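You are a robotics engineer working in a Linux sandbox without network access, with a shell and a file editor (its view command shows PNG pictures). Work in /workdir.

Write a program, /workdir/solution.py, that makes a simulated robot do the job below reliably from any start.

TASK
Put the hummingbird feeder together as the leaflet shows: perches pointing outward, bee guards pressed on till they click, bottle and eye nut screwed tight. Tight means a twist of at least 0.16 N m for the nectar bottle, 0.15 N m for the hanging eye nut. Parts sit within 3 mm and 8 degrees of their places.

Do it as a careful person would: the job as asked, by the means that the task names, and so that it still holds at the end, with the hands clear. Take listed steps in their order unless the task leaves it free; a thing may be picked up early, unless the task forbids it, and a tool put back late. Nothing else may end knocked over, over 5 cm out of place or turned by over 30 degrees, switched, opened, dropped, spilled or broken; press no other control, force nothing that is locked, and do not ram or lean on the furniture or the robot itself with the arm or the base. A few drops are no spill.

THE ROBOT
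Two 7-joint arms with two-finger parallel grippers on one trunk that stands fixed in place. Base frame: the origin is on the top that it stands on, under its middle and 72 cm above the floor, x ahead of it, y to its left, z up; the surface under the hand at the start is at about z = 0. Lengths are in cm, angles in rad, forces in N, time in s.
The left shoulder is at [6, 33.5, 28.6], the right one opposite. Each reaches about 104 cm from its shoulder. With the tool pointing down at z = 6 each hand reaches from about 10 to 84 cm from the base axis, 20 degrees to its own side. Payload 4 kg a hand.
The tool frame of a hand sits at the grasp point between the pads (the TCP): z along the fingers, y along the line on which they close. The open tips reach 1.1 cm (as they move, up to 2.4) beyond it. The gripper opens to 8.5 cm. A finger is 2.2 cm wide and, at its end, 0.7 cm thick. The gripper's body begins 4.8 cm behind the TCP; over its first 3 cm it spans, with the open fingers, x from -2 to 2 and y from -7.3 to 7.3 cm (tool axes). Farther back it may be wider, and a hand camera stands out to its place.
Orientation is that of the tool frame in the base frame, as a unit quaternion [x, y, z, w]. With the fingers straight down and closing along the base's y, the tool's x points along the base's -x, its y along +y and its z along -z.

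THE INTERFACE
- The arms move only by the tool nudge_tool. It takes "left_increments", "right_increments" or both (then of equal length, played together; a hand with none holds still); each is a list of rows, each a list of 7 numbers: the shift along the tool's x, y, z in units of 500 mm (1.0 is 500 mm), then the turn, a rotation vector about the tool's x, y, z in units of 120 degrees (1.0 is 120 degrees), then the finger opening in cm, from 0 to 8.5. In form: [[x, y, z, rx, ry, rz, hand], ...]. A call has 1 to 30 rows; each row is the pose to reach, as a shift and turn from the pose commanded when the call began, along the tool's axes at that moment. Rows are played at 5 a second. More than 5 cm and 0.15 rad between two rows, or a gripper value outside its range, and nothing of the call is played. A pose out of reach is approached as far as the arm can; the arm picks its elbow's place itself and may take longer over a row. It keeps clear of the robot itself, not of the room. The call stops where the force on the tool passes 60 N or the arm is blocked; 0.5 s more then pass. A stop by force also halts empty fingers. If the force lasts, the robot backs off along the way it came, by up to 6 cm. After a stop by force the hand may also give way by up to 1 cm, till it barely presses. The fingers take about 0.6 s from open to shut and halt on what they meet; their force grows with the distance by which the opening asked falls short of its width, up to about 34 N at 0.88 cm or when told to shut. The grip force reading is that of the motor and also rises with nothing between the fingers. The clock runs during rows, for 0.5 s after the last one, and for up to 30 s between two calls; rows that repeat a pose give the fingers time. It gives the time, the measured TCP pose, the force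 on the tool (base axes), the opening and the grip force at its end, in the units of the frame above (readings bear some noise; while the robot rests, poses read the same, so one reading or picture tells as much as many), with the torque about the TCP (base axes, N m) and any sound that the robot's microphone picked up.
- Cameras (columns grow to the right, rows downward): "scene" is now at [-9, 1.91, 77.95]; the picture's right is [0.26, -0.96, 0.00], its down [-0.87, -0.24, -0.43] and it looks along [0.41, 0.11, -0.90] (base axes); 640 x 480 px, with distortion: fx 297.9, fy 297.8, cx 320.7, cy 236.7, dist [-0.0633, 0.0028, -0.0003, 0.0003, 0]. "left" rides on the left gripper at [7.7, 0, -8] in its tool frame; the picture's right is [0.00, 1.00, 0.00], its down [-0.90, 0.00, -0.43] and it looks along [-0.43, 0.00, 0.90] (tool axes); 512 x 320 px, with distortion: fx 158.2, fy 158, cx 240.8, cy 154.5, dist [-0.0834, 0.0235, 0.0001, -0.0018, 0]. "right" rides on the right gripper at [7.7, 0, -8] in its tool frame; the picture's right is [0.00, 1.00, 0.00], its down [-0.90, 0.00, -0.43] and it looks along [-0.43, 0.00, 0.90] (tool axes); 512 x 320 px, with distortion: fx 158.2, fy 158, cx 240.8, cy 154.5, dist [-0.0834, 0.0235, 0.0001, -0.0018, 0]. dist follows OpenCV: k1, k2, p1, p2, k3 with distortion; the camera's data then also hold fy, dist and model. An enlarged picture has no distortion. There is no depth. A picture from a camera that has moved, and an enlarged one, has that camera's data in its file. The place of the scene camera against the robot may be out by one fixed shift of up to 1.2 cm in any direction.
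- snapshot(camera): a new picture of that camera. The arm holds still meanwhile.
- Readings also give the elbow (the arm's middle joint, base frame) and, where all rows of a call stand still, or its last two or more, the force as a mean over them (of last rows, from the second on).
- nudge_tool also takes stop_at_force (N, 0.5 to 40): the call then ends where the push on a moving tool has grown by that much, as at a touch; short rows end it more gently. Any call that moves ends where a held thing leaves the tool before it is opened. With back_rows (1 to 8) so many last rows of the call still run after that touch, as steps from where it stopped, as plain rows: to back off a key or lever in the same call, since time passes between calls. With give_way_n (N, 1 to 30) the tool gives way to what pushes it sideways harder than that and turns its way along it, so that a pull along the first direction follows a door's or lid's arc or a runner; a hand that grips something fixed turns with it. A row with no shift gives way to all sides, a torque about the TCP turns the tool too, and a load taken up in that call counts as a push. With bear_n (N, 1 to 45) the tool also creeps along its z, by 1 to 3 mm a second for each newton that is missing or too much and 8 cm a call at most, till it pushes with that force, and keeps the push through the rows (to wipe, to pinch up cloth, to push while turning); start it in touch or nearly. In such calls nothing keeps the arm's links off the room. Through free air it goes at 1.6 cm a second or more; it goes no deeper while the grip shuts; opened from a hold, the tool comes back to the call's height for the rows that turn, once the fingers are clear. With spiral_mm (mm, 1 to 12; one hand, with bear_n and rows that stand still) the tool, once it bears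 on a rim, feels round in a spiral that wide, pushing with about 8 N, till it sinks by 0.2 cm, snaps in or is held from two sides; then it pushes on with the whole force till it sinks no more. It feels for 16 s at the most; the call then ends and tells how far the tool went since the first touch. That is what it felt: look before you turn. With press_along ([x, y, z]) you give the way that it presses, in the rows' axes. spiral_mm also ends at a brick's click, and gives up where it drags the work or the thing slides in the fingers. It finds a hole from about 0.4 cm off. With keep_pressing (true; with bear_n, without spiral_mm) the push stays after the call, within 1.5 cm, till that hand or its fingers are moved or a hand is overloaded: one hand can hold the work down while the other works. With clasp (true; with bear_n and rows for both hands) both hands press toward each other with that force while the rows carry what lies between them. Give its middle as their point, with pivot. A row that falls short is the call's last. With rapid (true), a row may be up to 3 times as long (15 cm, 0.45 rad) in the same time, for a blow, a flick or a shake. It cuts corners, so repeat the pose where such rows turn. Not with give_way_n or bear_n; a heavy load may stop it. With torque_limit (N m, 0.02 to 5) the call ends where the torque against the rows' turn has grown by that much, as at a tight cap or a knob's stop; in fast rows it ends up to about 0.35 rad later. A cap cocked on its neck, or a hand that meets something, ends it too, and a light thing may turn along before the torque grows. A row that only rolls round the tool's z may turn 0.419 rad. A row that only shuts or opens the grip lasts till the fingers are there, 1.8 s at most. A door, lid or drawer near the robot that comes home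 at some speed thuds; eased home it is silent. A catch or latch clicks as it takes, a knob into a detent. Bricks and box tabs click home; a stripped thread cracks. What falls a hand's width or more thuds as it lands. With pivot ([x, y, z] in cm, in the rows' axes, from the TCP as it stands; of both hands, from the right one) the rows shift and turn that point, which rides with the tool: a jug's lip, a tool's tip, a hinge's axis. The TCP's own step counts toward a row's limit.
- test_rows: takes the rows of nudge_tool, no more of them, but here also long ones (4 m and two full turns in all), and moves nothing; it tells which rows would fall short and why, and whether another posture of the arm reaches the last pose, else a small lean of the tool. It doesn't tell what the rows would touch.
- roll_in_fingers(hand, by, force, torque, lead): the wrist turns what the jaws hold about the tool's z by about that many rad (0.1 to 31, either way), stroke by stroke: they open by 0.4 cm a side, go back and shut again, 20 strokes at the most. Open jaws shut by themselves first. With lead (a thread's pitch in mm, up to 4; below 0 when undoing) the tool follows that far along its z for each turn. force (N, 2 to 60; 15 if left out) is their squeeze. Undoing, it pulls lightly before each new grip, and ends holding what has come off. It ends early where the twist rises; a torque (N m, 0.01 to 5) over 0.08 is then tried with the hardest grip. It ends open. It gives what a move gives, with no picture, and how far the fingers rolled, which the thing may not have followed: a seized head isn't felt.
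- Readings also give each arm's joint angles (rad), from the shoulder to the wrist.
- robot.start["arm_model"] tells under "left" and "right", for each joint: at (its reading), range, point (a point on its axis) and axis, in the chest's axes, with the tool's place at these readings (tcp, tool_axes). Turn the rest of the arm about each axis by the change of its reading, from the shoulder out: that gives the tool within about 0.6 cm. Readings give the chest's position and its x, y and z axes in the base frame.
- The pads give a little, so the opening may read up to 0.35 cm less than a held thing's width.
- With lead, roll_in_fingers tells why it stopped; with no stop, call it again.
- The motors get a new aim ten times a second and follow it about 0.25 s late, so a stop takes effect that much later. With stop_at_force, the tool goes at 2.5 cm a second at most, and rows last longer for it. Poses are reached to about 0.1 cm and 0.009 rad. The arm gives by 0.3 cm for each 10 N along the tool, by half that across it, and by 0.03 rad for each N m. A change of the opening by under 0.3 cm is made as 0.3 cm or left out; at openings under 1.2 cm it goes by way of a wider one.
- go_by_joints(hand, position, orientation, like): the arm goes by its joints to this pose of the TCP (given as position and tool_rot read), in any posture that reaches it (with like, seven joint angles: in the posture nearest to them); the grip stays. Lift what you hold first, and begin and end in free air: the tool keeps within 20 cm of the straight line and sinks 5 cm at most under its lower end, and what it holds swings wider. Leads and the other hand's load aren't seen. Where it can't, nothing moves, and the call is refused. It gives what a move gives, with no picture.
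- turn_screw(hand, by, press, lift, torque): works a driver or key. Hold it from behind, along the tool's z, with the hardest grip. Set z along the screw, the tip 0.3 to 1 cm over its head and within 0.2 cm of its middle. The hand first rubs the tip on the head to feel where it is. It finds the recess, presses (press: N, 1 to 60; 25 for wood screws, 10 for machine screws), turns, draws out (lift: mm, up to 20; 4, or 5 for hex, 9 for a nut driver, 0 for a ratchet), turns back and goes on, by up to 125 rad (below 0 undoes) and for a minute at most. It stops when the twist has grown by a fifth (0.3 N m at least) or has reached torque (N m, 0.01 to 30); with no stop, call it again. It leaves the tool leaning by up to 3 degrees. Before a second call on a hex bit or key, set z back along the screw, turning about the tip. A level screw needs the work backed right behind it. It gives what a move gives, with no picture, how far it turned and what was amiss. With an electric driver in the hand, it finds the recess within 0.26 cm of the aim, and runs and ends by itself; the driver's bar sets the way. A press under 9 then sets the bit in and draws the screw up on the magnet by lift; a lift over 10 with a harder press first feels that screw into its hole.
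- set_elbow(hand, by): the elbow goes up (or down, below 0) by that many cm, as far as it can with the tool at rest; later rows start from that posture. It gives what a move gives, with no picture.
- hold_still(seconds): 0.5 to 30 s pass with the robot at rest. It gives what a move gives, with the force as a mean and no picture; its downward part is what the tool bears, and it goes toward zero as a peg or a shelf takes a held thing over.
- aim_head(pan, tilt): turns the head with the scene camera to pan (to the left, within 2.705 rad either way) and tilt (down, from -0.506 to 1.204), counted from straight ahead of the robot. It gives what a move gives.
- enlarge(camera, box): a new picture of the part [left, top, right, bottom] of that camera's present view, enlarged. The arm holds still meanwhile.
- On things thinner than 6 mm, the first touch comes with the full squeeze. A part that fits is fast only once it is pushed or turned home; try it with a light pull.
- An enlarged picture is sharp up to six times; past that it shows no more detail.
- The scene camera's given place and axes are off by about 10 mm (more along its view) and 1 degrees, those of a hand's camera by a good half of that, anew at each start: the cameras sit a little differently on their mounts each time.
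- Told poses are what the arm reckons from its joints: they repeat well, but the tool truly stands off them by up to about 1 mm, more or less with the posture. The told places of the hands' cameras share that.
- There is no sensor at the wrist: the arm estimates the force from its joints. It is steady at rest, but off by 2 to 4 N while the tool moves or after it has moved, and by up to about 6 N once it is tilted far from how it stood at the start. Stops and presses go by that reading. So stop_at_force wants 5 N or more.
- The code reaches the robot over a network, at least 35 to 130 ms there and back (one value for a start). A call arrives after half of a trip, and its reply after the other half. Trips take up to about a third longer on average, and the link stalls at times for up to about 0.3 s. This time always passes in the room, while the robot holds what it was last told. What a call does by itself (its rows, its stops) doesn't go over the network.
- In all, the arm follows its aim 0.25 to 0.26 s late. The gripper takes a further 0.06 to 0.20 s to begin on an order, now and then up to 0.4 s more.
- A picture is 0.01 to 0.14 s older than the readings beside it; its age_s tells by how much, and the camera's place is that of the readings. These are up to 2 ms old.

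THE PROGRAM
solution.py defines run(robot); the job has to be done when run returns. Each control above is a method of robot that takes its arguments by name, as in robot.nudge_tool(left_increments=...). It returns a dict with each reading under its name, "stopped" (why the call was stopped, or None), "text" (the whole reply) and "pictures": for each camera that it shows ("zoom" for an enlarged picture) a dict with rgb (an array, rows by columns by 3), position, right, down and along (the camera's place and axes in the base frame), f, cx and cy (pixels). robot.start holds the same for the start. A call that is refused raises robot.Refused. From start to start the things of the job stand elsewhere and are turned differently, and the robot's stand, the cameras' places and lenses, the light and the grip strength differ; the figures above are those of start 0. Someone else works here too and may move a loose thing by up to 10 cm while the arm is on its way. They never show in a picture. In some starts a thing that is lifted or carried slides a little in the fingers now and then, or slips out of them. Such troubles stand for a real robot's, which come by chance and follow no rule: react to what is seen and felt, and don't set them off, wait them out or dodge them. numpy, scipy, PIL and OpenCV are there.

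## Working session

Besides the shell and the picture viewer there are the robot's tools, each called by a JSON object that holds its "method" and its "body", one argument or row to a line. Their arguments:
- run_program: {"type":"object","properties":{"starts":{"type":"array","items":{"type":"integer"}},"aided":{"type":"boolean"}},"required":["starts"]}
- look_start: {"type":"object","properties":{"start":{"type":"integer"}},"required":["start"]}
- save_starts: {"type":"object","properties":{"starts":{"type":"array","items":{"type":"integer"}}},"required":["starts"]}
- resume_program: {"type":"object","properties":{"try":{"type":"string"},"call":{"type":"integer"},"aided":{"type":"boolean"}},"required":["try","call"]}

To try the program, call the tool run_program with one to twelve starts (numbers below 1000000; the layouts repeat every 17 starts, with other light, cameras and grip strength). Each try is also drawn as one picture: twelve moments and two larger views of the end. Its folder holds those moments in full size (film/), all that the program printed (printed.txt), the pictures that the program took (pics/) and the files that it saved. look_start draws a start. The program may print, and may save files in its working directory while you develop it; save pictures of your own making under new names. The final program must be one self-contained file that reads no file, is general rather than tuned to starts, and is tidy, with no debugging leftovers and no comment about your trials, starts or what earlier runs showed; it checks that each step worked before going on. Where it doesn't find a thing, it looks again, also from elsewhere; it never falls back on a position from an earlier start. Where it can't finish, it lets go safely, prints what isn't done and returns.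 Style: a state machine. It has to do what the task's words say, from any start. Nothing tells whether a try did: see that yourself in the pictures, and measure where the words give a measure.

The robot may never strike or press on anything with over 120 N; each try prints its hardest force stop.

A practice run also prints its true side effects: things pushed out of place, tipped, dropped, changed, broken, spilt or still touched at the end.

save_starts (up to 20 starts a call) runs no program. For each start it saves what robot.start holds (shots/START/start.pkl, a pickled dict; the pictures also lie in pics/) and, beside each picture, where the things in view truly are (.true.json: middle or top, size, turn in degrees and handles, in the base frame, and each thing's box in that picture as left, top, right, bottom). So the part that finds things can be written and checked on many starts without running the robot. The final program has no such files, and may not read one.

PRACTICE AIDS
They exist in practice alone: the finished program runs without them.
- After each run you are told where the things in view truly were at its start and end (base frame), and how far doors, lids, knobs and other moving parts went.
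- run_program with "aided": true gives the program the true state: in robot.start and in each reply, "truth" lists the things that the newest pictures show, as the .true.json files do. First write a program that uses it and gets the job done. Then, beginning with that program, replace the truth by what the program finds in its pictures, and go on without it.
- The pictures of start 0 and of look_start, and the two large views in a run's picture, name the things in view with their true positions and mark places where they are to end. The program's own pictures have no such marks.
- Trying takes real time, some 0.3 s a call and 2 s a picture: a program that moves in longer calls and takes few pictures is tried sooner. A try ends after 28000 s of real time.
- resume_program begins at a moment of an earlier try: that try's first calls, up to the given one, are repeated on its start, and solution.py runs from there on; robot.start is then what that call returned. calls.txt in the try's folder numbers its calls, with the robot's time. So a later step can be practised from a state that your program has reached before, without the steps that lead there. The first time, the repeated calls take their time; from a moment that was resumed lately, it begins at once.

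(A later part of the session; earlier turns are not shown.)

```bash
cd /workdir && cat src/a_frames.py; cat tmp/devtail.py; cat off.py; cat build.py; cat ed.py
```

```text
"""Assembles the hummingbird feeder in the leaflet's order.

Lengths are in cm, angles in rad; poses are 4 x 4 matrices in the base frame.
"""
import collections
import contextlib
import copy
import functools
import itertools

import cv2
import numpy as np
from scipy.optimize import least_squares
from scipy.spatial import cKDTree
from scipy.spatial.distance import cdist
from scipy.spatial.transform import Rotation

PI = np.pi
DEG = PI / 180
X, Y, Z = np.eye(3)
HANDS = ("left", "right")


class Trouble(Exception):
    """A step did not work out; the state machine decides what comes next."""


# ---------------------------------------------------------------- frames

def frame(rot=None, pos=None):
    pose = np.eye(4)
    if rot is not None:
        pose[:3, :3] = rot
    if pos is not None:
        pose[:3, 3] = pos
    return pose


def shift(x, y=None, z=None):
    return frame(pos=x if y is None else (x, y, z))


def turn(vector):
    return frame(Rotation.from_rotvec(vector).as_matrix())


def turn_about(vector, point):
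    return shift(point) @ turn(vector) @ shift(-np.asarray(point))


def inverse(pose):
    return np.linalg.inv(pose)


def carry(pose, points):
    """Points given in the frame (or frames) `pose`, in the base frame."""
    return np.asarray(points, float) @ np.swapaxes(pose[..., :3, :3], -1, -2) + (
        pose[..., None, :3, 3] if pose.ndim > 2 else pose[:3, 3])


def norm(vector):
    return np.sqrt(np.einsum("...i,...i", vector, vector))


def unit(vector):
    vector = np.asarray(vector, float)
    return vector / np.maximum(norm(vector), 1e-12)[..., None]


def cross(a, b):
    a, b = np.asarray(a), np.asarray(b)
    return a[..., [1, 2, 0]] * b[..., [2, 0, 1]] - a[..., [2, 0, 1]] * b[..., [1, 2, 0]]


def rotvec(rot):
    return Rotation.from_matrix(rot).as_rotvec()


def gap(a, b):
    """Distance and angle between two poses."""
    return norm(a[:3, 3] - b[:3, 3]), norm(rotvec(a[:3, :3].T @ b[:3, :3]))


def angle(a, b):
    return np.arccos(np.clip(np.sum(unit(a) * unit(b), axis=-1), -1, 1))


def wrap(value, period=2 * PI):
    return (value + period / 2) % period - period / 2


def swing(a, b):
    """The least rotation that takes direction a to direction b."""
    axis = cross(a, b)
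    if norm(axis) < 1e-9:
        axis = cross(a, X if abs(unit(a)[0]) < 0.9 else Y)
    return turn(unit(axis) * angle(a, b))


def blend(a, b, share):
    """The pose that lies a share of the way from a to b."""
    rot = Rotation.from_rotvec(share * rotvec(a[:3, :3].T @ b[:3, :3])).as_matrix()
    return frame(a[:3, :3] @ rot, a[:3, 3] + share * (b[:3, 3] - a[:3, 3]))


def between(a, b, step, turn_step=0.12):
    """Evenly spaced poses after a, up to b."""
    length, twist = gap(a, b)
    count = int(max(1, np.ceil(length / step - 1e-6), np.ceil(twist / turn_step - 1e-6)))
    return [blend(a, b, (k + 1) / count) for k in range(count)]


def heading(pose):
    return np.arctan2(pose[1, 0], pose[0, 0])


def pointing(azimuth, lean=0.0):
    """Tool orientation with the fingers leaning from straight down toward the azimuth.

    For a positive lean the camera is underneath, for a negative one on top.
    """
    return turn(Z * azimuth) @ turn(Y * (PI - lean))



# ================================================================ DEV HARNESS
import time, pickle, io, sys, traceback, base64, zlib
np.set_printoptions(precision=2,suppress=True,linewidth=200)
KINDS={k.name:k for k in (*BY_SIZE,BASIN,LEAFLET,TABLE)}
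class Pk(pickle.Pickler):
    def persistent_id(s,o):
        if isinstance(o,Kind): return ('kind',o.name)
        if isinstance(o,Step): return ('step',o.kind.name)
        if isinstance(o,Solid):
            for k in KINDS.values():
                if k.solid is o: return ('solid',k.name)
        if isinstance(o,(Spy,View)): return ('none',0)
        if isinstance(o,type) and o.__name__ in ('Job','Body','Arm','World','Pilot','Thing','Eye','Chain','Plan','Goal','Visit'): return ('cls',o.__name__)
class Up(pickle.Unpickler):
    def persistent_load(s,p):
        t,n=p
        return {'kind':lambda:KINDS[n],'solid':lambda:KINDS[n].solid,'step':lambda:[x for x in STEPS if x.kind.name==n][0],'none':lambda:None,'cls':lambda:globals()[n]}[t]()
def dumps(job):
    job.body.reading={k:v for k,v in job.body.reading.items() if k not in('pictures','arm_model','truth')}
    f=io.BytesIO(); Pk(f).dump(job); return f.getvalue()
def loads(b):
    j=Up(io.BytesIO(b)).load()
    for k,v in dict(doubted=None,inspected=False,turned=0.,idle=[]).items(): j.__dict__.setdefault(k,v)
    j.pilot.__dict__.setdefault('misses',0)
    return j
class D: t0=time.time(); job=None; pending=[]; out=None; n=0; log=[]; cps=[]; draw=True
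def say(*a):
    print(*[f'{x:.2f}' if isinstance(x,(float,np.floating)) else x for x in a],file=D.out); D.out.flush()
def overlay(view,things):
    im=view.rgb[:,:,::-1].clip(0,255).astype(np.uint8).copy()
    for b in things:
        if view.local(b.middle)[2]<2 or not view.shows(view.project(b.middle),-b.solid.radius*view.scale(b.middle)): continue
        o=Outline(view,b,[c for c in things if c is not b],500)
        if not len(o.points): continue
        px=o.locate()[1]
        for (x,y),r in zip(np.rint(px).astype(int),o.rim): im[y,x]=(255,0,255) if r else (255,120,0)
        cv2.putText(im,f'{b.kind.name.split()[-1][:2]}{b.score*100:.0f}',tuple(np.clip(px.max(0),10,view.size-[35,3]).astype(int).tolist()),0,.38,(255,0,0),1)
    return im
def flush():
    while D.pending and D.draw:
        n,v=D.pending.pop(0); j=D.job
        try:
            im=overlay(v,j.world.all_but()+[a.load for a in j.body.arms if a.load]+([j.world.table] if j.world.table and not v.screens else []))
            cv2.putText(im,f'{n} {D.state}',(2,12),0,.4,(0,255,255),1); cv2.imwrite(f'v{n:04d}.jpg',im)
        except Exception as e: say('overlay',repr(e))
class Spy:
    def __init__(s,robot): s._r=robot; s.start=robot.start; s.Refused=robot.Refused
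    def __getattr__(s,name):
        def f(**k):
            flush()
            try: r=getattr(s._r,name)(**k)
            except s.Refused as e:
                say('  REFUSED',name,str(e)[:300]); D.log.append((D.n,name,k,str(e))); raise
            D.n+=1
            D.log.append((D.n,name,k,{a:({c:{x:y for x,y in p.items() if x!='rgb'} for c,p in b.items()} if a=='pictures' else b) for a,b in r.items() if a!='truth'}))
            extra={a:b for a,b in r.items() if not a.startswith(('left_','right_','left j','right j','chest','head','stopped in','hardest','stops so')) and a not in('time','text','pictures','stopped','truth')}
            if name!='enlarge' and (r['stopped'] or extra): say('  ',D.n,name,(r['stopped'] or '')[:110],str(extra)[:400] if extra else '')
            return r
        return f
def after(cls,name,fn):
    old=getattr(cls,name)
    def new(*a,**k):
        t=time.process_time(); r=old(*a,**k); fn(r,time.process_time()-t,*a,**k); return r
    setattr(cls,name,new)
def p6(T): return np.r_[T[:3,3],rotvec(T[:3,:3])/DEG]
def att(T): return f'{T[:3,3]} tilt {np.arccos(np.clip(T[2,2],-1,1))/DEG:.0f}'
after(Arm,'photograph',lambda r,t,*a:D.pending.append((D.n,r)))
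after(Body,'overview',lambda r,t,*a:D.pending.append((D.n,r)))
after(Pilot,'transfer',lambda r,t,s,arm,part,goal,skip=(),twist=0:say('   transfer',arm.name,'seat' if goal.step else 'aside',len(skip),twist,t,
      r and f'lean {angle(r.pick.tool[:3,2],-Z)/DEG:.0f}>{angle(r.place.tool[:3,2],-Z)/DEG:.0f} w {r.width} open {r.pick.opening:.1f} {r.place.opening:.1f} to {att(r.end)}'))
def wrapd(cls,name,get,label):
    old=getattr(cls,name)
    def new(*a,**k):
        A=get(*a).copy(); r=old(*a,**k); B=get(*a); say('  ',D.n,name,r,label(A,B,*a)); return r
    setattr(cls,name,new)
dl=lambda A,B:np.r_[B[:3,3]-A[:3,3],rotvec(B[:3,:3]@A[:3,:3].T)/DEG]
wrapd(World,'track',lambda s,v,t,*a:t.pose,lambda A,B,s,v,t,*a:f'{dl(A,B)} z {t.cloud[:,2].min():.2f} s {t.score:.2f}')
after(World,'refit_feeder',lambda r,t,*a:setattr(D,'rf',r[1:]))
wrapd(World,'track_feeder',lambda s,*a:s.basin.pose,lambda A,B,s,*a:f'{dl(A,B)} s {np.array(D.rf)}')
after(World,'refit_feeder',lambda r,t,s,v,o,reach,spread:spread is SLIDING and say('    local',carry(r[0],v.focus[0])-v.focus[0],r[1],r[2]))
def rd(arm,tag):
    say('    ',D.n,tag,'p',arm.pose[:3,3],'q7',arm.q[6],'F',arm.read('contact_force'),'T',np.array2string(arm.read('ft_torque'),precision=3),'w',arm.read('grip_width'))
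def dz(arm):
    j=D.job
    if arm.load and j.plan.goal.step and D.state=='insert': return (arm.pose@arm.hold)[:3,3]-j.seat_near(j.plan.end)[:3,3]
_bear=Arm.bear
def bear(s,force,poses=(),**k):
    a=dz(s); r=_bear(s,force,poses,**k)
    if 'spiral_mm' in k: say('    spiral',a,'->',dz(s))
    return r
Arm.bear=bear
_rel=Arm.release
def release(s,o):
    if dz(s) is not None: say('    release at',dz(s))
    _rel(s,o)
Arm.release=release
_fit=fit
def fit(things,*a,**k):
    _fit(things,*a,**k); D.lastfit=things[0]
after(Job,'is_seated',lambda r,t,s,arm,part:say('  ',D.n,'seated',r,dl(part.pose,part.kind.twin_near(D.lastfit.pose,part.pose)),'s',D.lastfit.score,'seen',D.lastfit.seen))
wrapd(Arm,'measure_load',lambda s,*a:s.hold,lambda A,B,s,*a:f'{dl(A,B)} s {s.load.score:.2f} w {s.read("grip_width")} y {carry(B,s.load.solid.middle)[1]:.2f}')
after(Job,'stroke',lambda r,t,s,arm,span:say('    ',D.n,f'stroke {r:.2f}/{span:.2f} turned {s.turned:.1f} z {s.part.pose[2,3]:.2f} tcp {arm.pose[:3,3]} q7 {arm.q[6]:.2f} idle {s.idle[-1]:.2f} w {arm.width}',s.fast))
after(Job,'measure_twist',lambda r,t,s,arm:say('    ',D.n,'twist',r))
after(Job,'gauge',lambda r,t,s,tool:say('    gauge',r[2,3]-tool[2,3]))
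after(Job,'start_thread',lambda r,t,s,seat:say('    thread',r,s.turned,dz(s.plan.arm),[round(c[3][s.plan.arm.name+'_position'][2],2) for c in D.log[-5:]]))
wrapd(World,'find_feeder',lambda s,*a:s.basin.pose,lambda A,B,s,*a:f'{dl(A,B)}')
def state_line(j,name):
    flush(); D.state=name
    D.cps.append((D.n,name,dumps(j)))
    p=j.part
    say(f'[{len(D.cps)-1}] #{D.n} t={j.body.reading["time"]:.0f} cpu={time.process_time():.0f} w={time.time()-D.t0:.0f} {name}',f'{p.kind.name} {att(p.pose)} s {p.score:.2f}' if p and name in('look','make_plan') else '')
def save():
    pickle.dump((D.log,D.cps),open('log.pkl','wb'))
def devrun(j,state):
    while state:
        state_line(j,state.__name__)
        if state.__name__=='choose': save()
        try: state=state()
        except (Trouble, ValueError, IndexError, cv2.error) as e:
            say('TROUBLE',e if isinstance(e,Trouble) else traceback.format_exc()); print('Trouble:',str(e)[:90])
            j.troubles+=1
            state=j.recover if j.troubles<getattr(D,"most",8) else j.give_up
        if j.body.reading['time']>getattr(D,'limit',2600) or time.time()-D.t0>getattr(D,'wall',4500): say('LIMIT'); print('LIMIT'); break
        if hasattr(D,'stop') and state and D.stop(j,state.__name__): break
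    state_line(j,'end')
RESUME=None
def setup(job): pass
def run(robot):
    D.out=open('log.txt','w'); spy=Spy(robot)
    try:
        if RESUME:
            D.n,name,b=RESUME; job=D.job=loads(zlib.decompress(base64.b64decode(b))); job.body.robot=spy; job.body.reading.update(robot.start)
        else:
            job=D.job=Job(spy); name='survey'
        setup(job); devrun(job,getattr(job,name))
    except Exception:
        say(traceback.format_exc()); print(traceback.format_exc()[-600:])
    save()
"""Offline access to dev runs: exec(open('off.py').read())"""
from dev import *
exec(compile(source()+open('/workdir/tmp/devtail.py').read(),'/workdir/tmp/_sol.py','exec'),globals()); open('/workdir/tmp/_sol.py','w').write(source()+open('/workdir/tmp/devtail.py').read()); draw.g=globals()
D.out=sys.stdout; D.draw=False
class Run:
    def __init__(s,name):
        s.dir=glob.glob(f'/workdir/runs/{name}*')[0]; s.log,s.cps=pickle.load(open(s.dir+'/log.pkl','rb'))
        s.calls={n:(nm,k,r) for n,nm,k,r in s.log if not isinstance(r,str)}
        s.files=sorted(glob.glob(s.dir+'/pics/*zoom.png'),key=lambda f:int(f.split('/')[-1].split('_')[0])); s.shots=[n for n,(nm,k,r) in s.calls.items() if nm=='enlarge']
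    def job(s,n):
        return loads([c for c in s.cps if c[0]<n][-1][2])
    def cp(s,k): return loads(s.cps[k][2])
    def reading(s,n):
        d={}
        for m in range(max(n-4,min(s.calls)),n+1): d.update(s.calls[m][2])
        return d
    def view(s,n,job=None):
        job=job or s.job(n); nm,k,r=s.calls[n]; p=dict(r['pictures']['zoom']); f=s.files[s.shots.index(n)]
        assert abs(json.load(open(f[:-4]+'.json'))['f']-p['f'])<1,'index'
        p['rgb']=cv2.imread(f)[:,:,::-1]; job.body.reading.update(s.reading(n))
        arm=job.body.arms[HANDS.index(k['camera'])]; job.body.enlarge=lambda *a:p
        return arm.photograph(np.zeros(3),1),arm
"""build.py [final] [extra files...] [resume RUN CP]"""
import sys,pickle,base64,zlib
from dev import source
a=sys.argv[1:]; s=source()
if 'final' not in a:
    s+=open('tmp/devtail.py').read()
    for f in a:
        if f.endswith('.py'): s+='\n'+open(f).read()
    if 'resume' in a:
        i=a.index('resume'); n,name,b=pickle.load(open(f'runs/{a[i+1]}/log.pkl','rb'))[1][int(a[i+2])]
        s+=f'\nRESUME=({n},{name!r},{base64.b64encode(zlib.compress(b))!r})\n'; print('resume at call',n,name)
compile(s,'solution.py','exec'); open('solution.py','w').write(s); print(len(s.splitlines()),'lines')
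def sub(f,a,b,n=1):
    import glob
    f=glob.glob(f'/workdir/src/{f}_*.py')[0] if len(f)==1 else f
    s=open(f).read(); assert s.count(a)>=1,(f,a); open(f,'w').write(s.replace(a,b,n))
def between(f,a,b,new):
    import glob
    f=glob.glob(f'/workdir/src/{f}_*.py')[0] if len(f)==1 else f
    s=open(f).read(); i=s.index(a); j=s.index(b,i+1) if b else len(s); open(f,'w').write(s[:i]+new+s[j:])
```

```bash
cd /workdir && cat src/e_vision.py
```

```text
# ---------------------------------------------------------------- pictures and model fitting

# How far a fit may take a thing from its expected pose: along x, y and z, and about them.
FREE = (3.0, 3.0, 3.0, 1.0, 1.0, 1.0)
LOOSE = (1.0, 1.0, 0.3, 0.3, 0.3, 1.0)
SNUG = (0.3, 0.3, 0.04, 0.03, 0.03, 0.2)
HELD = (0.06, 0.2, 0.08, 0.03, 0.1, 0.03)
FLAT = (1.0, 1.0, 0.02, 0.002, 0.002, 1.0)
SLIDING = (0.2, 0.2, 0.02, 0.001, 0.001, 0.003)


class Thing:
    """A thing of some kind at a pose that is known to within `doubt` cm."""

    def __init__(self, kind, pose, doubt=0.1):
        self.kind, self.solid, self.pose, self.doubt = kind, kind.solid, pose, doubt
        self.score, self.seen, self.failures = 0.0, 0.0, 0
        self.expect(FLAT)

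    def expect(self, spread, axes=np.eye(3)):
        """Ties the next fit to the present pose, with a spread along and about the given axes."""
        rot = np.kron(np.eye(2), axes)
        self.belief, self.firmness = self.pose, rot @ np.diag(1 / np.square(spread)) @ rot.T
        return self

    @property
    def middle(self):
        return carry(self.pose, self.solid.middle)

    @property
    def cloud(self):
        return carry(self.pose, self.solid.cloud)

    def distance(self, points, limit):
        """How far the points are from its surface; beyond their limit, only a lower bound."""
        local = carry(inverse(self.pose), points)
        distance = norm(local - np.clip(local, self.solid.low, self.solid.high))
        near, most = distance < limit, np.max(limit)
        distance[near] = np.minimum(self.kind.tree.query(local[near], distance_upper_bound=most)[0], most)
        return distance


def displace(things, motion):
    for thing in things:
        thing.pose = motion @ thing.pose


class Eye:
    """A camera, with the correction from its told pose to its true one."""

    def __init__(self, offset=0.7, twist=0.012):
        self.fix = np.eye(4)
        self.spread = np.repeat([offset, twist], 3)
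        self.firmness = np.diag(1 / self.spread ** 2)


def told_pose(picture):
    axes = np.column_stack([picture[key] for key in ("right", "down", "along")])
    return frame(Rotation.from_matrix(axes).as_matrix(), picture["position"])


def ramp(value, start, end):
    return np.clip((value - start) / (end - start), 0, 1)


def hues(rgb):
    """Redness, yellowness and lightness, all on a logarithmic scale."""
    red, green, blue = np.moveaxis(np.log(rgb + 8), -1, 0)
    return red - green, green - blue, (red + green + blue) / 3


class View:
    """An enlarged picture, which has no distortion, and the parts of the robot that hide things in it."""

    def __init__(self, picture, eye, screens=(), balls=None):
        self.eye, self.told, self.screens = eye, told_pose(picture), list(screens)
        self.focal, self.centre = picture["f"], np.array([picture["cx"], picture["cy"]])
        self.rgb = cv2.GaussianBlur(np.asarray(picture["rgb"], np.float32), (0, 0), 0.8)
        self.size, self.made, self.focus = np.array(self.rgb.shape[1::-1]), {}, (np.zeros(3), np.inf)
        red, yellow, light = hues(self.rgb[::4, ::4])
        grey = (np.abs(red) < 0.2) & (np.abs(yellow - 0.08) < 0.25) & (light > 3.9)
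        self.cast = (np.median(red[grey]), np.median(yellow[grey])) if grey.sum() > 300 else (0.0, 0.1)
        self.depth = np.full(self.rgb.shape[:2], np.inf, np.float32)
        if balls is not None:
            local = self.local(balls[:, :3])
            for k in np.argsort(-local[:, 2]):
                if local[k, 2] > balls[k, 3] + 1:
                    ring = cross(unit(local[k]), [(np.cos(a), np.sin(a), 0) for a in np.arange(12) * PI / 6])
                    corners = np.clip(self.pixels(local[k] + unit(ring) * balls[k, 3]), -9999, 9999)
                    cv2.fillConvexPoly(self.depth, corners.astype(np.int32), float(local[k, 2]))

    def around(self, point, radius, fineness=np.inf):
        """The part of the picture about a point, with at most `fineness` pixels per cm."""
        scale, middle = self.scale(point), self.project(point)
        low = np.clip(middle - 1.3 * radius * scale, 0, self.size - 24).astype(int)
        high = np.clip(middle + 1.3 * radius * scale, low + 24, self.size).astype(int)
        ratio = min(1.0, max(fineness / scale, 16 / (high - low).min()))
        part, window = copy.copy(self), np.s_[low[1]:high[1], low[0]:high[0]]
        part.rgb = cv2.resize(self.rgb[window], None, fx=ratio, fy=ratio, interpolation=cv2.INTER_AREA)
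        part.size, part.made = np.array(part.rgb.shape[1::-1]), {}
        part.depth = cv2.resize(self.depth[window], tuple(part.size), interpolation=cv2.INTER_NEAREST)
        part.focal, part.centre = self.focal * ratio, (self.centre - low + 0.5) * ratio - 0.5
        return part

    def focused(self, point, radius):
        """The same view, in which only the edges within a radius of a point count."""
        part = self.around(point, radius + 1, 45)
        part.focus = point, radius
        return part

    @property
    def pose(self):
        return self.told @ self.eye.fix

    def local(self, points):
        return carry(inverse(self.pose), points)

    def pixels(self, local):
        return local[..., :2] / np.maximum(local[..., 2:], 1e-3) * self.focal + self.centre

    def project(self, points):
        return self.pixels(self.local(points))

    def scale(self, point):
        """Pixels per cm at a point."""
        return self.focal / max(self.local(point)[2], 1.0)

    def rays(self, pixels):
        flat = (np.asarray(pixels, float) - self.centre) / self.focal
        return np.concatenate([flat, np.ones_like(flat[..., :1])], -1) @ self.pose[:3, :3].T

    def on_level(self, pixels, height):
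        rays, origin = self.rays(pixels), self.pose[:3, 3]
        return origin + rays * (height - origin[2]) / np.minimum(rays[..., 2:], -1e-3)

    def shows(self, pixels, margin=2):
        return ((pixels > margin) & (pixels < self.size - 1 - margin)).all(axis=-1)

    def open_to(self, points):
        """Which points lie in the picture, with no arm in front of them."""
        local = self.local(points)
        pixels = self.pixels(local)
        cells = np.clip(pixels, 0, self.size - 1).astype(int)
        return (self.shows(pixels, 3) & (local[..., 2] > 2) & (norm(points - self.focus[0]) < self.focus[1])
                & (local[..., 2] < self.depth[cells[..., 1], cells[..., 0]]))

    def slopes(self, shrink=1):
        """The relative slopes of three tones along the columns and the rows of the shrunk picture."""
        if shrink not in self.made:
            tone = self.rgb @ np.float32([[0.3, 0.5, 0.2], [0.9, -0.9, 0.0], [0.3, 0.3, -0.6]]).T
            if shrink > 1:
                tone = cv2.GaussianBlur(tone, (0, 0), 0.45 * shrink)[::shrink, ::shrink]
            light = cv2.GaussianBlur(tone[..., 0], (0, 0), max(8 / shrink, 3))[..., None] + 20
            self.made[shrink] = [cv2.Sobel(tone, cv2.CV_32F, dx, 1 - dx, scale=1 / 8) / light for dx in (1, 0)]
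        return self.made[shrink]

    def field(self, shrink):
        """Edge directions (as doubled angles) times their distinctness, in the shrunk picture."""
        if ("field", shrink) not in self.made:
            gx, gy = self.slopes(shrink)
            doubled = np.dstack([(gx * gx - gy * gy).sum(axis=2), (2 * gx * gy).sum(axis=2)])
            self.made["field", shrink] = doubled / (norm(doubled)[..., None] + np.float32(0.035 ** 2))
        return self.made["field", shrink]

    def stain(self, colour):
        """How surely each pixel has a colour."""
        if colour not in self.made:
            red, yellow, light = hues(self.rgb)
            red, yellow = red - self.cast[0], yellow - self.cast[1]
            scale = self.scale(self.on_level(self.size / 2, 0))
            if colour == "red":
                stain = ramp(red, 0.07, 0.18) * ramp(yellow - 0.2 * red, 0.15, 0.05)
            elif colour == "green":
                stain = ramp(red, -0.1, -0.3) * ramp(yellow, 0.0, 0.12)
            elif colour == "gold":
                stain = ramp(yellow - red, 0.15, 0.4) * ramp(yellow, 0.35, 0.55) * ramp(red, -0.12, -0.02)
                pad = np.ones((int(np.clip(0.9 * scale, 3, 60)),) * 2, np.uint8)
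                pale = cv2.dilate(stain, pad) * ramp(yellow - red, 0.08, 0.2) * ramp(red, -0.12, -0.02) * ramp(light, 4.7, 4.9)
                glare = cv2.morphologyEx(stain, cv2.MORPH_CLOSE, pad) * ramp(light, 5.3, 5.4)
                stain = np.max([stain, pale, glare], axis=0)
            elif colour == "wood":
                stain = ramp(yellow, 0.1, 0.2) * ramp(red, 0.0, 0.06) * ramp(yellow - 0.3 * red, 0.0, 0.1)
            else:
                size = int(np.clip(2.4 * scale, 5, 250))
                lift = cv2.morphologyEx(light, cv2.MORPH_TOPHAT, np.ones((size, size), np.uint8))
                stain = ramp(lift, 0.1, 0.22) * ramp(np.hypot(red, yellow), 0.3, 0.2)
            self.made[colour] = (stain * ramp(light, 2.7, 3.0)).astype(np.float32)
        return self.made[colour]

    def silhouette(self, solids, rim=0):
        """The pixels that the (solid, pose) pairs cover, widened by `rim` pixels."""
        mask = np.zeros(self.size[::-1], np.uint8)
        for solid, pose in solids:
            local = self.local(carry(pose, solid.points))
            faces = solid.faces[solid.facing(carry(inverse(pose), self.pose[:3, 3]))]
            corners = np.clip(self.pixels(local), -2e4, 2e4)[faces[(local[faces, 2] > 0.5).all(axis=1)]]
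            near = ((corners.max(axis=1) > 0) & (corners.min(axis=1) < self.size)).all(axis=1)
            for triangle in np.rint(corners[near] * 16).astype(np.int32):
                cv2.fillConvexPoly(mask, triangle, 1, shift=4)
        return cv2.dilate(mask, np.ones((2 * int(rim) + 1,) * 2, np.uint8)) > 0


def sample(image, pixels):
    """The image's values at pixels given as an (n, m, 2) array."""
    return cv2.remap(image, pixels.astype(np.float32), None, cv2.INTER_LINEAR, borderMode=cv2.BORDER_REPLICATE)


def shapes(things):
    return [(thing.solid, thing.pose) for thing in things]


def hidden(view, local, solids, slack=0.04):
    """Which points, given in the camera's frame, lie behind any of the (solid, pose) pairs."""
    result = np.zeros(len(local), bool)
    for solid, pose in solids:
        pose = inverse(view.pose) @ pose
        middle = carry(pose, solid.middle)
        near = np.flatnonzero(~result & (norm(cross(unit(local), middle)) < solid.radius))
        if not len(near):
            continue
        corners = carry(pose, solid.points)[solid.faces[solid.facing(inverse(pose)[:3, 3])]]
        spans = cross(np.roll(corners, -1, axis=1), np.roll(corners, -2, axis=1))
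        volume = np.sum(spans[:, 0] * corners[:, 0], axis=1)
        spans = (spans[np.abs(volume) > 1e-7] / volume[np.abs(volume) > 1e-7, None, None]).astype(np.float32)
        points = (local[near] * (1 - slack / norm(local[near]))[:, None]).astype(np.float32).T
        a, b, c = (spans[:, k] @ points for k in range(3))
        result[near] = ((np.minimum(np.minimum(a, b), c) >= 0) & (a + b + c > 1)).any(axis=0)
    return result


class Outline:
    """Points along the edges of a thing that show in a view."""

    def __init__(self, view, thing, others=(), most=500):
        self.view, self.thing, solid, inner = view, thing, thing.solid, thing.kind.inner
        eye = carry(inverse(thing.pose), view.pose[:3, 3])
        front = solid.facing(eye)[solid.sides]
        turning = front[:, 0] != front[:, 1]
        chosen = np.flatnonzero(turning | (solid.sharp & front.any(axis=1) & (inner > 0)))
        start, end = solid.points[solid.edges[chosen]].transpose(1, 0, 2)
        lengths = norm(cross(end - start, unit(start - eye)))
        total = np.cumsum(lengths)
        step = max(2.5 / view.scale(thing.middle), min(total[-1], 80 * view.focus[1]) / (2 * most))
        marks = np.arange(step / 2, total[-1], step)
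        which = np.searchsorted(total, marks)
        self.tangents = (end - start)[which]
        self.points = end[which] - self.tangents * ((total[which] - marks) / lengths[which])[:, None]
        local, _, normals = self.locate()
        keep = ~hidden(view, local, [(solid, thing.pose)])
        whole = keep.sum()
        keep &= view.open_to(carry(thing.pose, self.points))
        keep[keep] = ~hidden(view, local[keep], [*shapes(others), *view.screens])
        self.share = keep.sum() / max(whole, 1)
        local, normals = local[keep], np.pad(normals[keep], ((0, 0), (0, 1)))
        aside = normals * 2 * local[:, 2:] / view.focal
        self.rim = np.zeros(len(local))
        for sign in (1, -1):
            self.rim += sign * ~hidden(view, 50 * (local + sign * aside), [(solid, thing.pose)])
        self.points, self.tangents = self.points[keep], self.tangents[keep]
        self.weight = np.where(self.rim != 0, 1.0, inner)

    def locate(self):
        """The points in the camera's frame and in the picture, and the edges' normals there."""
        pose = inverse(self.view.pose) @ self.thing.pose
        local = carry(pose, self.points)
        normals = unit(cross(local, self.tangents @ pose[:3, :3].T)[:, :2])
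        return local, self.view.pixels(local), normals

    def seek(self, reach):
        """For each point the offset along its normal to the likeliest edge, and how distinct that is."""
        _, pixels, normals = self.locate()
        span = int(np.ceil(2 * reach)) + 1
        steps = np.arange(-span, span + 1)
        probe = pixels[:, None] + steps[:, None] * normals[:, None]
        gx, gy = (sample(slope, probe) for slope in self.view.slopes())
        nx, ny = normals[:, 0, None, None], normals[:, 1, None, None]
        across = norm(gx * nx + gy * ny)
        strength = np.maximum(across - 1.2 * norm(gx * ny - gy * nx), 0)[:, 1:-1]
        before, here, after = across[:, :-2], across[:, 1:-1], across[:, 2:]
        peak = (here >= before) & (here > after)
        merit = peak * strength / (strength + 0.04) * np.exp(-0.5 * (steps[1:-1] / reach) ** 2)
        best = np.arange(len(pixels)), merit.argmax(axis=1)
        bend = np.minimum(before - 2 * here + after, -1e-6)[best]
        offset = steps[1:-1][best[1]] + np.clip(0.5 * (before - after)[best] / bend, -0.5, 0.5)
        distinct = (peak * strength)[best] ** 2
        self.marks = pixels + offset[:, None] * normals
        self.trust = distinct / (distinct + 0.012 ** 2)
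        return offset

    def match(self):
        """The weighted share of the points that have an edge on them."""
        if not self.weight.sum():
            return 0.0
        tolerance = max(1.1, 0.035 * self.view.scale(self.thing.middle))
        close = np.exp(-0.5 * (self.seek(tolerance) / tolerance) ** 2)
        return float(np.average(self.trust * close, weights=self.weight))

    def best_shift(self, reach):
        """Slides the outline by up to `reach` pixels: the best agreement and its shift."""
        if self.weight.sum() < 5:
            return 0.0, np.zeros(2)
        _, pixels, normals = self.locate()
        shrink = int(np.clip(np.ptp(pixels, axis=0).max() / 70, 1, 4))
        span = int(np.ceil(reach / shrink))
        field = np.pad(self.view.field(shrink), ((span, span + 1), (span, span + 1), (0, 0)))
        cells = np.rint(pixels / shrink).astype(int)
        low, high = cells.min(axis=0), cells.max(axis=0) + 1
        stamp = np.zeros((*(high - low)[::-1], 2), np.float32)
        doubled = np.column_stack([normals[:, 0] ** 2 - normals[:, 1] ** 2, 2 * normals[:, 0] * normals[:, 1]])
        np.add.at(stamp, tuple((cells - low).T[::-1]), doubled * self.weight[:, None] / self.weight.sum())
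        agreement = cv2.matchTemplate(field[low[1]:high[1] + 2 * span, low[0]:high[0] + 2 * span], stamp, cv2.TM_CCORR)
        _, top, _, where = cv2.minMaxLoc(agreement)
        return top, (np.array(where) - span) * float(shrink)


def slide(view, thing, reach, others=(), level=True):
    """Moves a thing by up to `reach` cm to where its edges agree best with the picture."""
    middle = thing.middle
    agreement, moved = Outline(view, thing, others, 350).best_shift(reach * view.scale(middle))
    pixel = view.project(middle) + moved
    across = view.pose[:3, 3] + view.rays(pixel) * view.local(middle)[2]
    thing.pose = shift((view.on_level(pixel, middle[2]) if level else across) - middle) @ thing.pose
    return agreement


def fit(things, views, reaches=(5, 3, 1.5, 1.2), others=(), eyes=(), riders=()):
    """Fits the things' poses, and the given cameras' corrections, to the edges in the views.

    Riders move as one with the first thing; others only hide edges.
    """
    slots = {id(item): slice(6 * k, 6 * k + 6) for k, item in enumerate([*things, *eyes])}
    for reach in reaches:
        outlines = [Outline(view, thing, [other for other in (*others, *things, *riders) if other is not thing])
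                    for view in views for thing in (*things, *riders)]
        outlines = [outline for outline in outlines if outline.weight.sum() > 5]
        for step in range(4):
            square, pull = np.zeros((6 * len(slots),) * 2), np.zeros(6 * len(slots))
            for item in (*things, *eyes):
                if item in eyes:
                    error = np.r_[item.fix[:3, 3], rotvec(item.fix[:3, :3])]
                else:
                    error = np.r_[item.middle - carry(item.belief, item.solid.middle),
                                  rotvec(item.pose[:3, :3] @ item.belief[:3, :3].T)]
                square[slots[id(item)], slots[id(item)]] = item.firmness
                pull[slots[id(item)]] = -item.firmness @ error
            for outline in outlines:
                view, thing = outline.view, things[0] if outline.thing in riders else outline.thing
                if step % 2 == 0:
                    outline.seek(reach)
                local, pixels, normals = outline.locate()
                miss = np.sum((outline.marks - pixels) * normals, axis=1)
                weight = outline.weight * outline.trust / (1 + (miss / (0.7 * reach)) ** 2) ** 2
                weight *= min(1.0, 80 / outline.weight.sum()) / 0.6 ** 2
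                slope = np.column_stack([normals, -np.sum(normals * local[:, :2], axis=1) / local[:, 2]])
                slope *= view.focal / local[:, 2:]
                world = slope @ view.pose[:3, :3].T
                lever = carry(outline.thing.pose, outline.points) - thing.middle
                jac = np.zeros((len(miss), len(pull)))
                jac[:, slots[id(thing)]] = np.hstack([world, cross(lever, world)])
                if view.eye in eyes:
                    jac[:, slots[id(view.eye)]] = -np.hstack([slope, cross(local, slope)])
                square += jac.T @ (jac * weight[:, None])
                pull += jac.T @ (miss * weight)
            change = np.linalg.solve(square, pull).reshape(-1, 2, 3)
            for thing, (move, twist) in zip(things, change):
                displace([thing, *riders] if thing is things[0] else [thing], shift(move) @ turn_about(twist, thing.middle))
            for eye, (move, twist) in zip(eyes, change[len(things):]):
                eye.fix = eye.fix @ shift(move) @ turn(twist)
    for thing in (*things, *riders):
        own = [outline for outline in outlines if outline.thing is thing]
        thing.seen = max((outline.share for outline in own), default=0.0)
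        thing.score = min((outline.match() for outline in own if outline.share > 0.4 * thing.seen), default=0.0)


def align_eye(eye, views, poses, solid):
    """Sets a camera's correction so that a solid's poses, found view by view, become one on the table."""
    marks = solid.middle + solid.radius * np.array([X, -X, Y, -Y]) * 0.7
    local = [view.local(carry(pose, marks)) for view, pose in zip(views, poses)]

    def unpack(values):
        return shift(values[:3]) @ turn(values[3:6]), shift(*values[6:8], 0) @ turn(Z * values[8])

    def misses(values):
        fix, pose = unpack(values)
        errors = [carry(view.told @ fix, seen) - carry(pose, marks) for view, seen in zip(views, local)]
        return np.r_[np.ravel(errors) / 0.1, values[:6] / eye.spread]

    guess = np.r_[np.zeros(6), poses[0][:2, 3], heading(poses[0])]
    eye.fix, pose = unpack(least_squares(misses, guess, loss="soft_l1", f_scale=2.0).x)
    return pose


def aim_eye(view, pixels, points):
    """Sets a view's camera correction so that known points appear at their pixels."""
    def misses(values):
        view.eye.fix = shift(values[:3]) @ turn(values[3:])
        return np.r_[np.ravel(view.project(points) - pixels) / 1.5, values / view.eye.spread]

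    misses(least_squares(misses, np.zeros(6), loss="cauchy", f_scale=3.0, x_scale=view.eye.spread).x)
```

```bash
cd /workdir && cp -r src tmp/src_015b && for r in runs/015_start*; do awk -v R=$r '/^\[/{st=$6} /measure_load/{n[st]++; if($3=="False")f[st]++; for(i=1;i<=NF;i++) if($i=="s"){ if($(i+1)<0.62) l[st]++ } } END{printf "%s carry %d/%d/%d insert %d/%d/%d\n",R,f["carry"],l["carry"],n["carry"],f["insert"],l["insert"],n["insert"]}' $r/log.txt; done; grep -h "measure_load" runs/015_start*/log.txt | awk '{for(i=1;i<=NF;i++) if($i=="s" && $(i+1)<0.62) print}' | head -40
```

```text
runs/015_start51 carry 0/4/22 insert 0/2/19
runs/015_start52 carry 0/0/19 insert 0/0/17
runs/015_start53 carry 0/1/24 insert 0/1/19
runs/015_start54 carry 0/2/25 insert 0/1/19
runs/015_start55 carry 0/1/35 insert 0/0/15
runs/015_start56 carry 0/3/21 insert 0/2/19
runs/015_start57 carry 0/0/5 insert 0/0/5
runs/015_start58 carry 0/0/11 insert 0/1/11
runs/015_start59 carry 0/2/12 insert 0/1/11
runs/015_start60 carry 0/0/16 insert 2/0/17
runs/015_start61 carry 0/2/22 insert 0/1/19
runs/015_start62 carry 0/2/25 insert 0/1/19
   615 measure_load True [-0.35 -0.23 -0.11 -0.73 -1.11 -1.22] s 0.56 w 5.6 y -0.22
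   619 measure_load True [ 0.28  0.11 -0.1  -0.81  1.06  0.7 ] s 0.61 w 5.6 y -0.26
   712 measure_load True [-0.07 -0.25 -0.16  0.67 -0.78 -0.14] s 0.53 w 5.24 y -0.19
   728 measure_load True [ 0.13 -0.01  0.13  0.23  3.06  0.33] s 0.58 w 5.24 y -0.20
   741 measure_load True [ 0.02  0.   -0.01 -0.17  0.36  0.15] s 0.57 w 5.2 y -0.20
   745 measure_load True [ 0.01  0.   -0.   -0.06  0.16 -0.09] s 0.56 w 5.2 y -0.20
   779 measure_load True [-0.04  0.07  0.08 -0.18 -0.1   0.31] s 0.59 w 5.25 y 0.06
   783 measure_load True [-0.01 -0.    0.01 -0.   -0.07  0.  ] s 0.58 w 5.25 y 0.05
   699 measure_load True [ 0.04  0.01 -0.05  0.4   1.28  0.03] s 0.59 w 5.59 y 0.01
   797 measure_load True [-0.08 -0.12  0.05  0.17  0.17  0.  ] s 0.59 w 5.33 y -0.08
   801 measure_load True [-0.03 -0.    0.03  0.12 -0.21  0.02] s 0.59 w 5.33 y -0.09
   308 measure_load True [ 0.15 -0.03 -0.06  0.49 -0.12 -0.81] s 0.61 w 5.57 y 0.14
   451 measure_load True [ 0.09  0.14 -0.13 -0.91 -1.63 -0.92] s 0.53 w 5.52 y 0.13
   747 measure_load True [-0.22 -0.04 -0.09  0.23  0.39 -0.11] s 0.46 w 5.47 y 0.03
   751 measure_load True [ 0.08  0.04  0.04  0.43  0.15 -0.17] s 0.56 w 5.47 y 0.09
   831 measure_load True [ 0.1   0.06  0.09 -0.51  1.98  0.05] s 0.56 w 5.16 y 0.08
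   835 measure_load True [ 0.01  0.   -0.    0.02  0.09 -0.08] s 0.56 w 5.16 y 0.08
   244 measure_load True [-0.01 -0.    0.01 -0.03 -0.17 -0.02] s 0.61 w 3.32 y -0.08
   207 measure_load True [-0.06 -0.12  0.01  0.    0.15  0.75] s 0.60 w 5.56 y -0.03
   310 measure_load True [-0.3   0.09  0.12 -0.2  -2.06 -3.25] s 0.58 w 1.68 y 0.08
   314 measure_load True [-0.07  0.01  0.1   0.02 -0.01 -1.4 ] s 0.58 w 1.68 y 0.09
   710 measure_load True [ 0.32  0.07 -0.17 -0.27  1.72  0.34] s 0.54 w 5.57 y 0.04
   810 measure_load True [ 0.06  0.14  0.11  0.03 -0.46  0.41] s 0.59 w 5.2 y 0.11
   815 measure_load True [-0.01  0.    0.01  0.05 -0.03  0.19] s 0.55 w 5.2 y 0.11
   150 measure_load True [ 0.46  0.25 -0.07  1.57  0.97 -0.38] s 0.45 w 5.49 y 0.21
   799 measure_load True [-0.04  0.05  0.06 -0.06  0.11 -0.26] s 0.58 w 5.27 y 0.02
   803 measure_load True [-0.01  0.    0.01 -0.01 -0.13 -0.28] s 0.59 w 5.27 y 0.02
```

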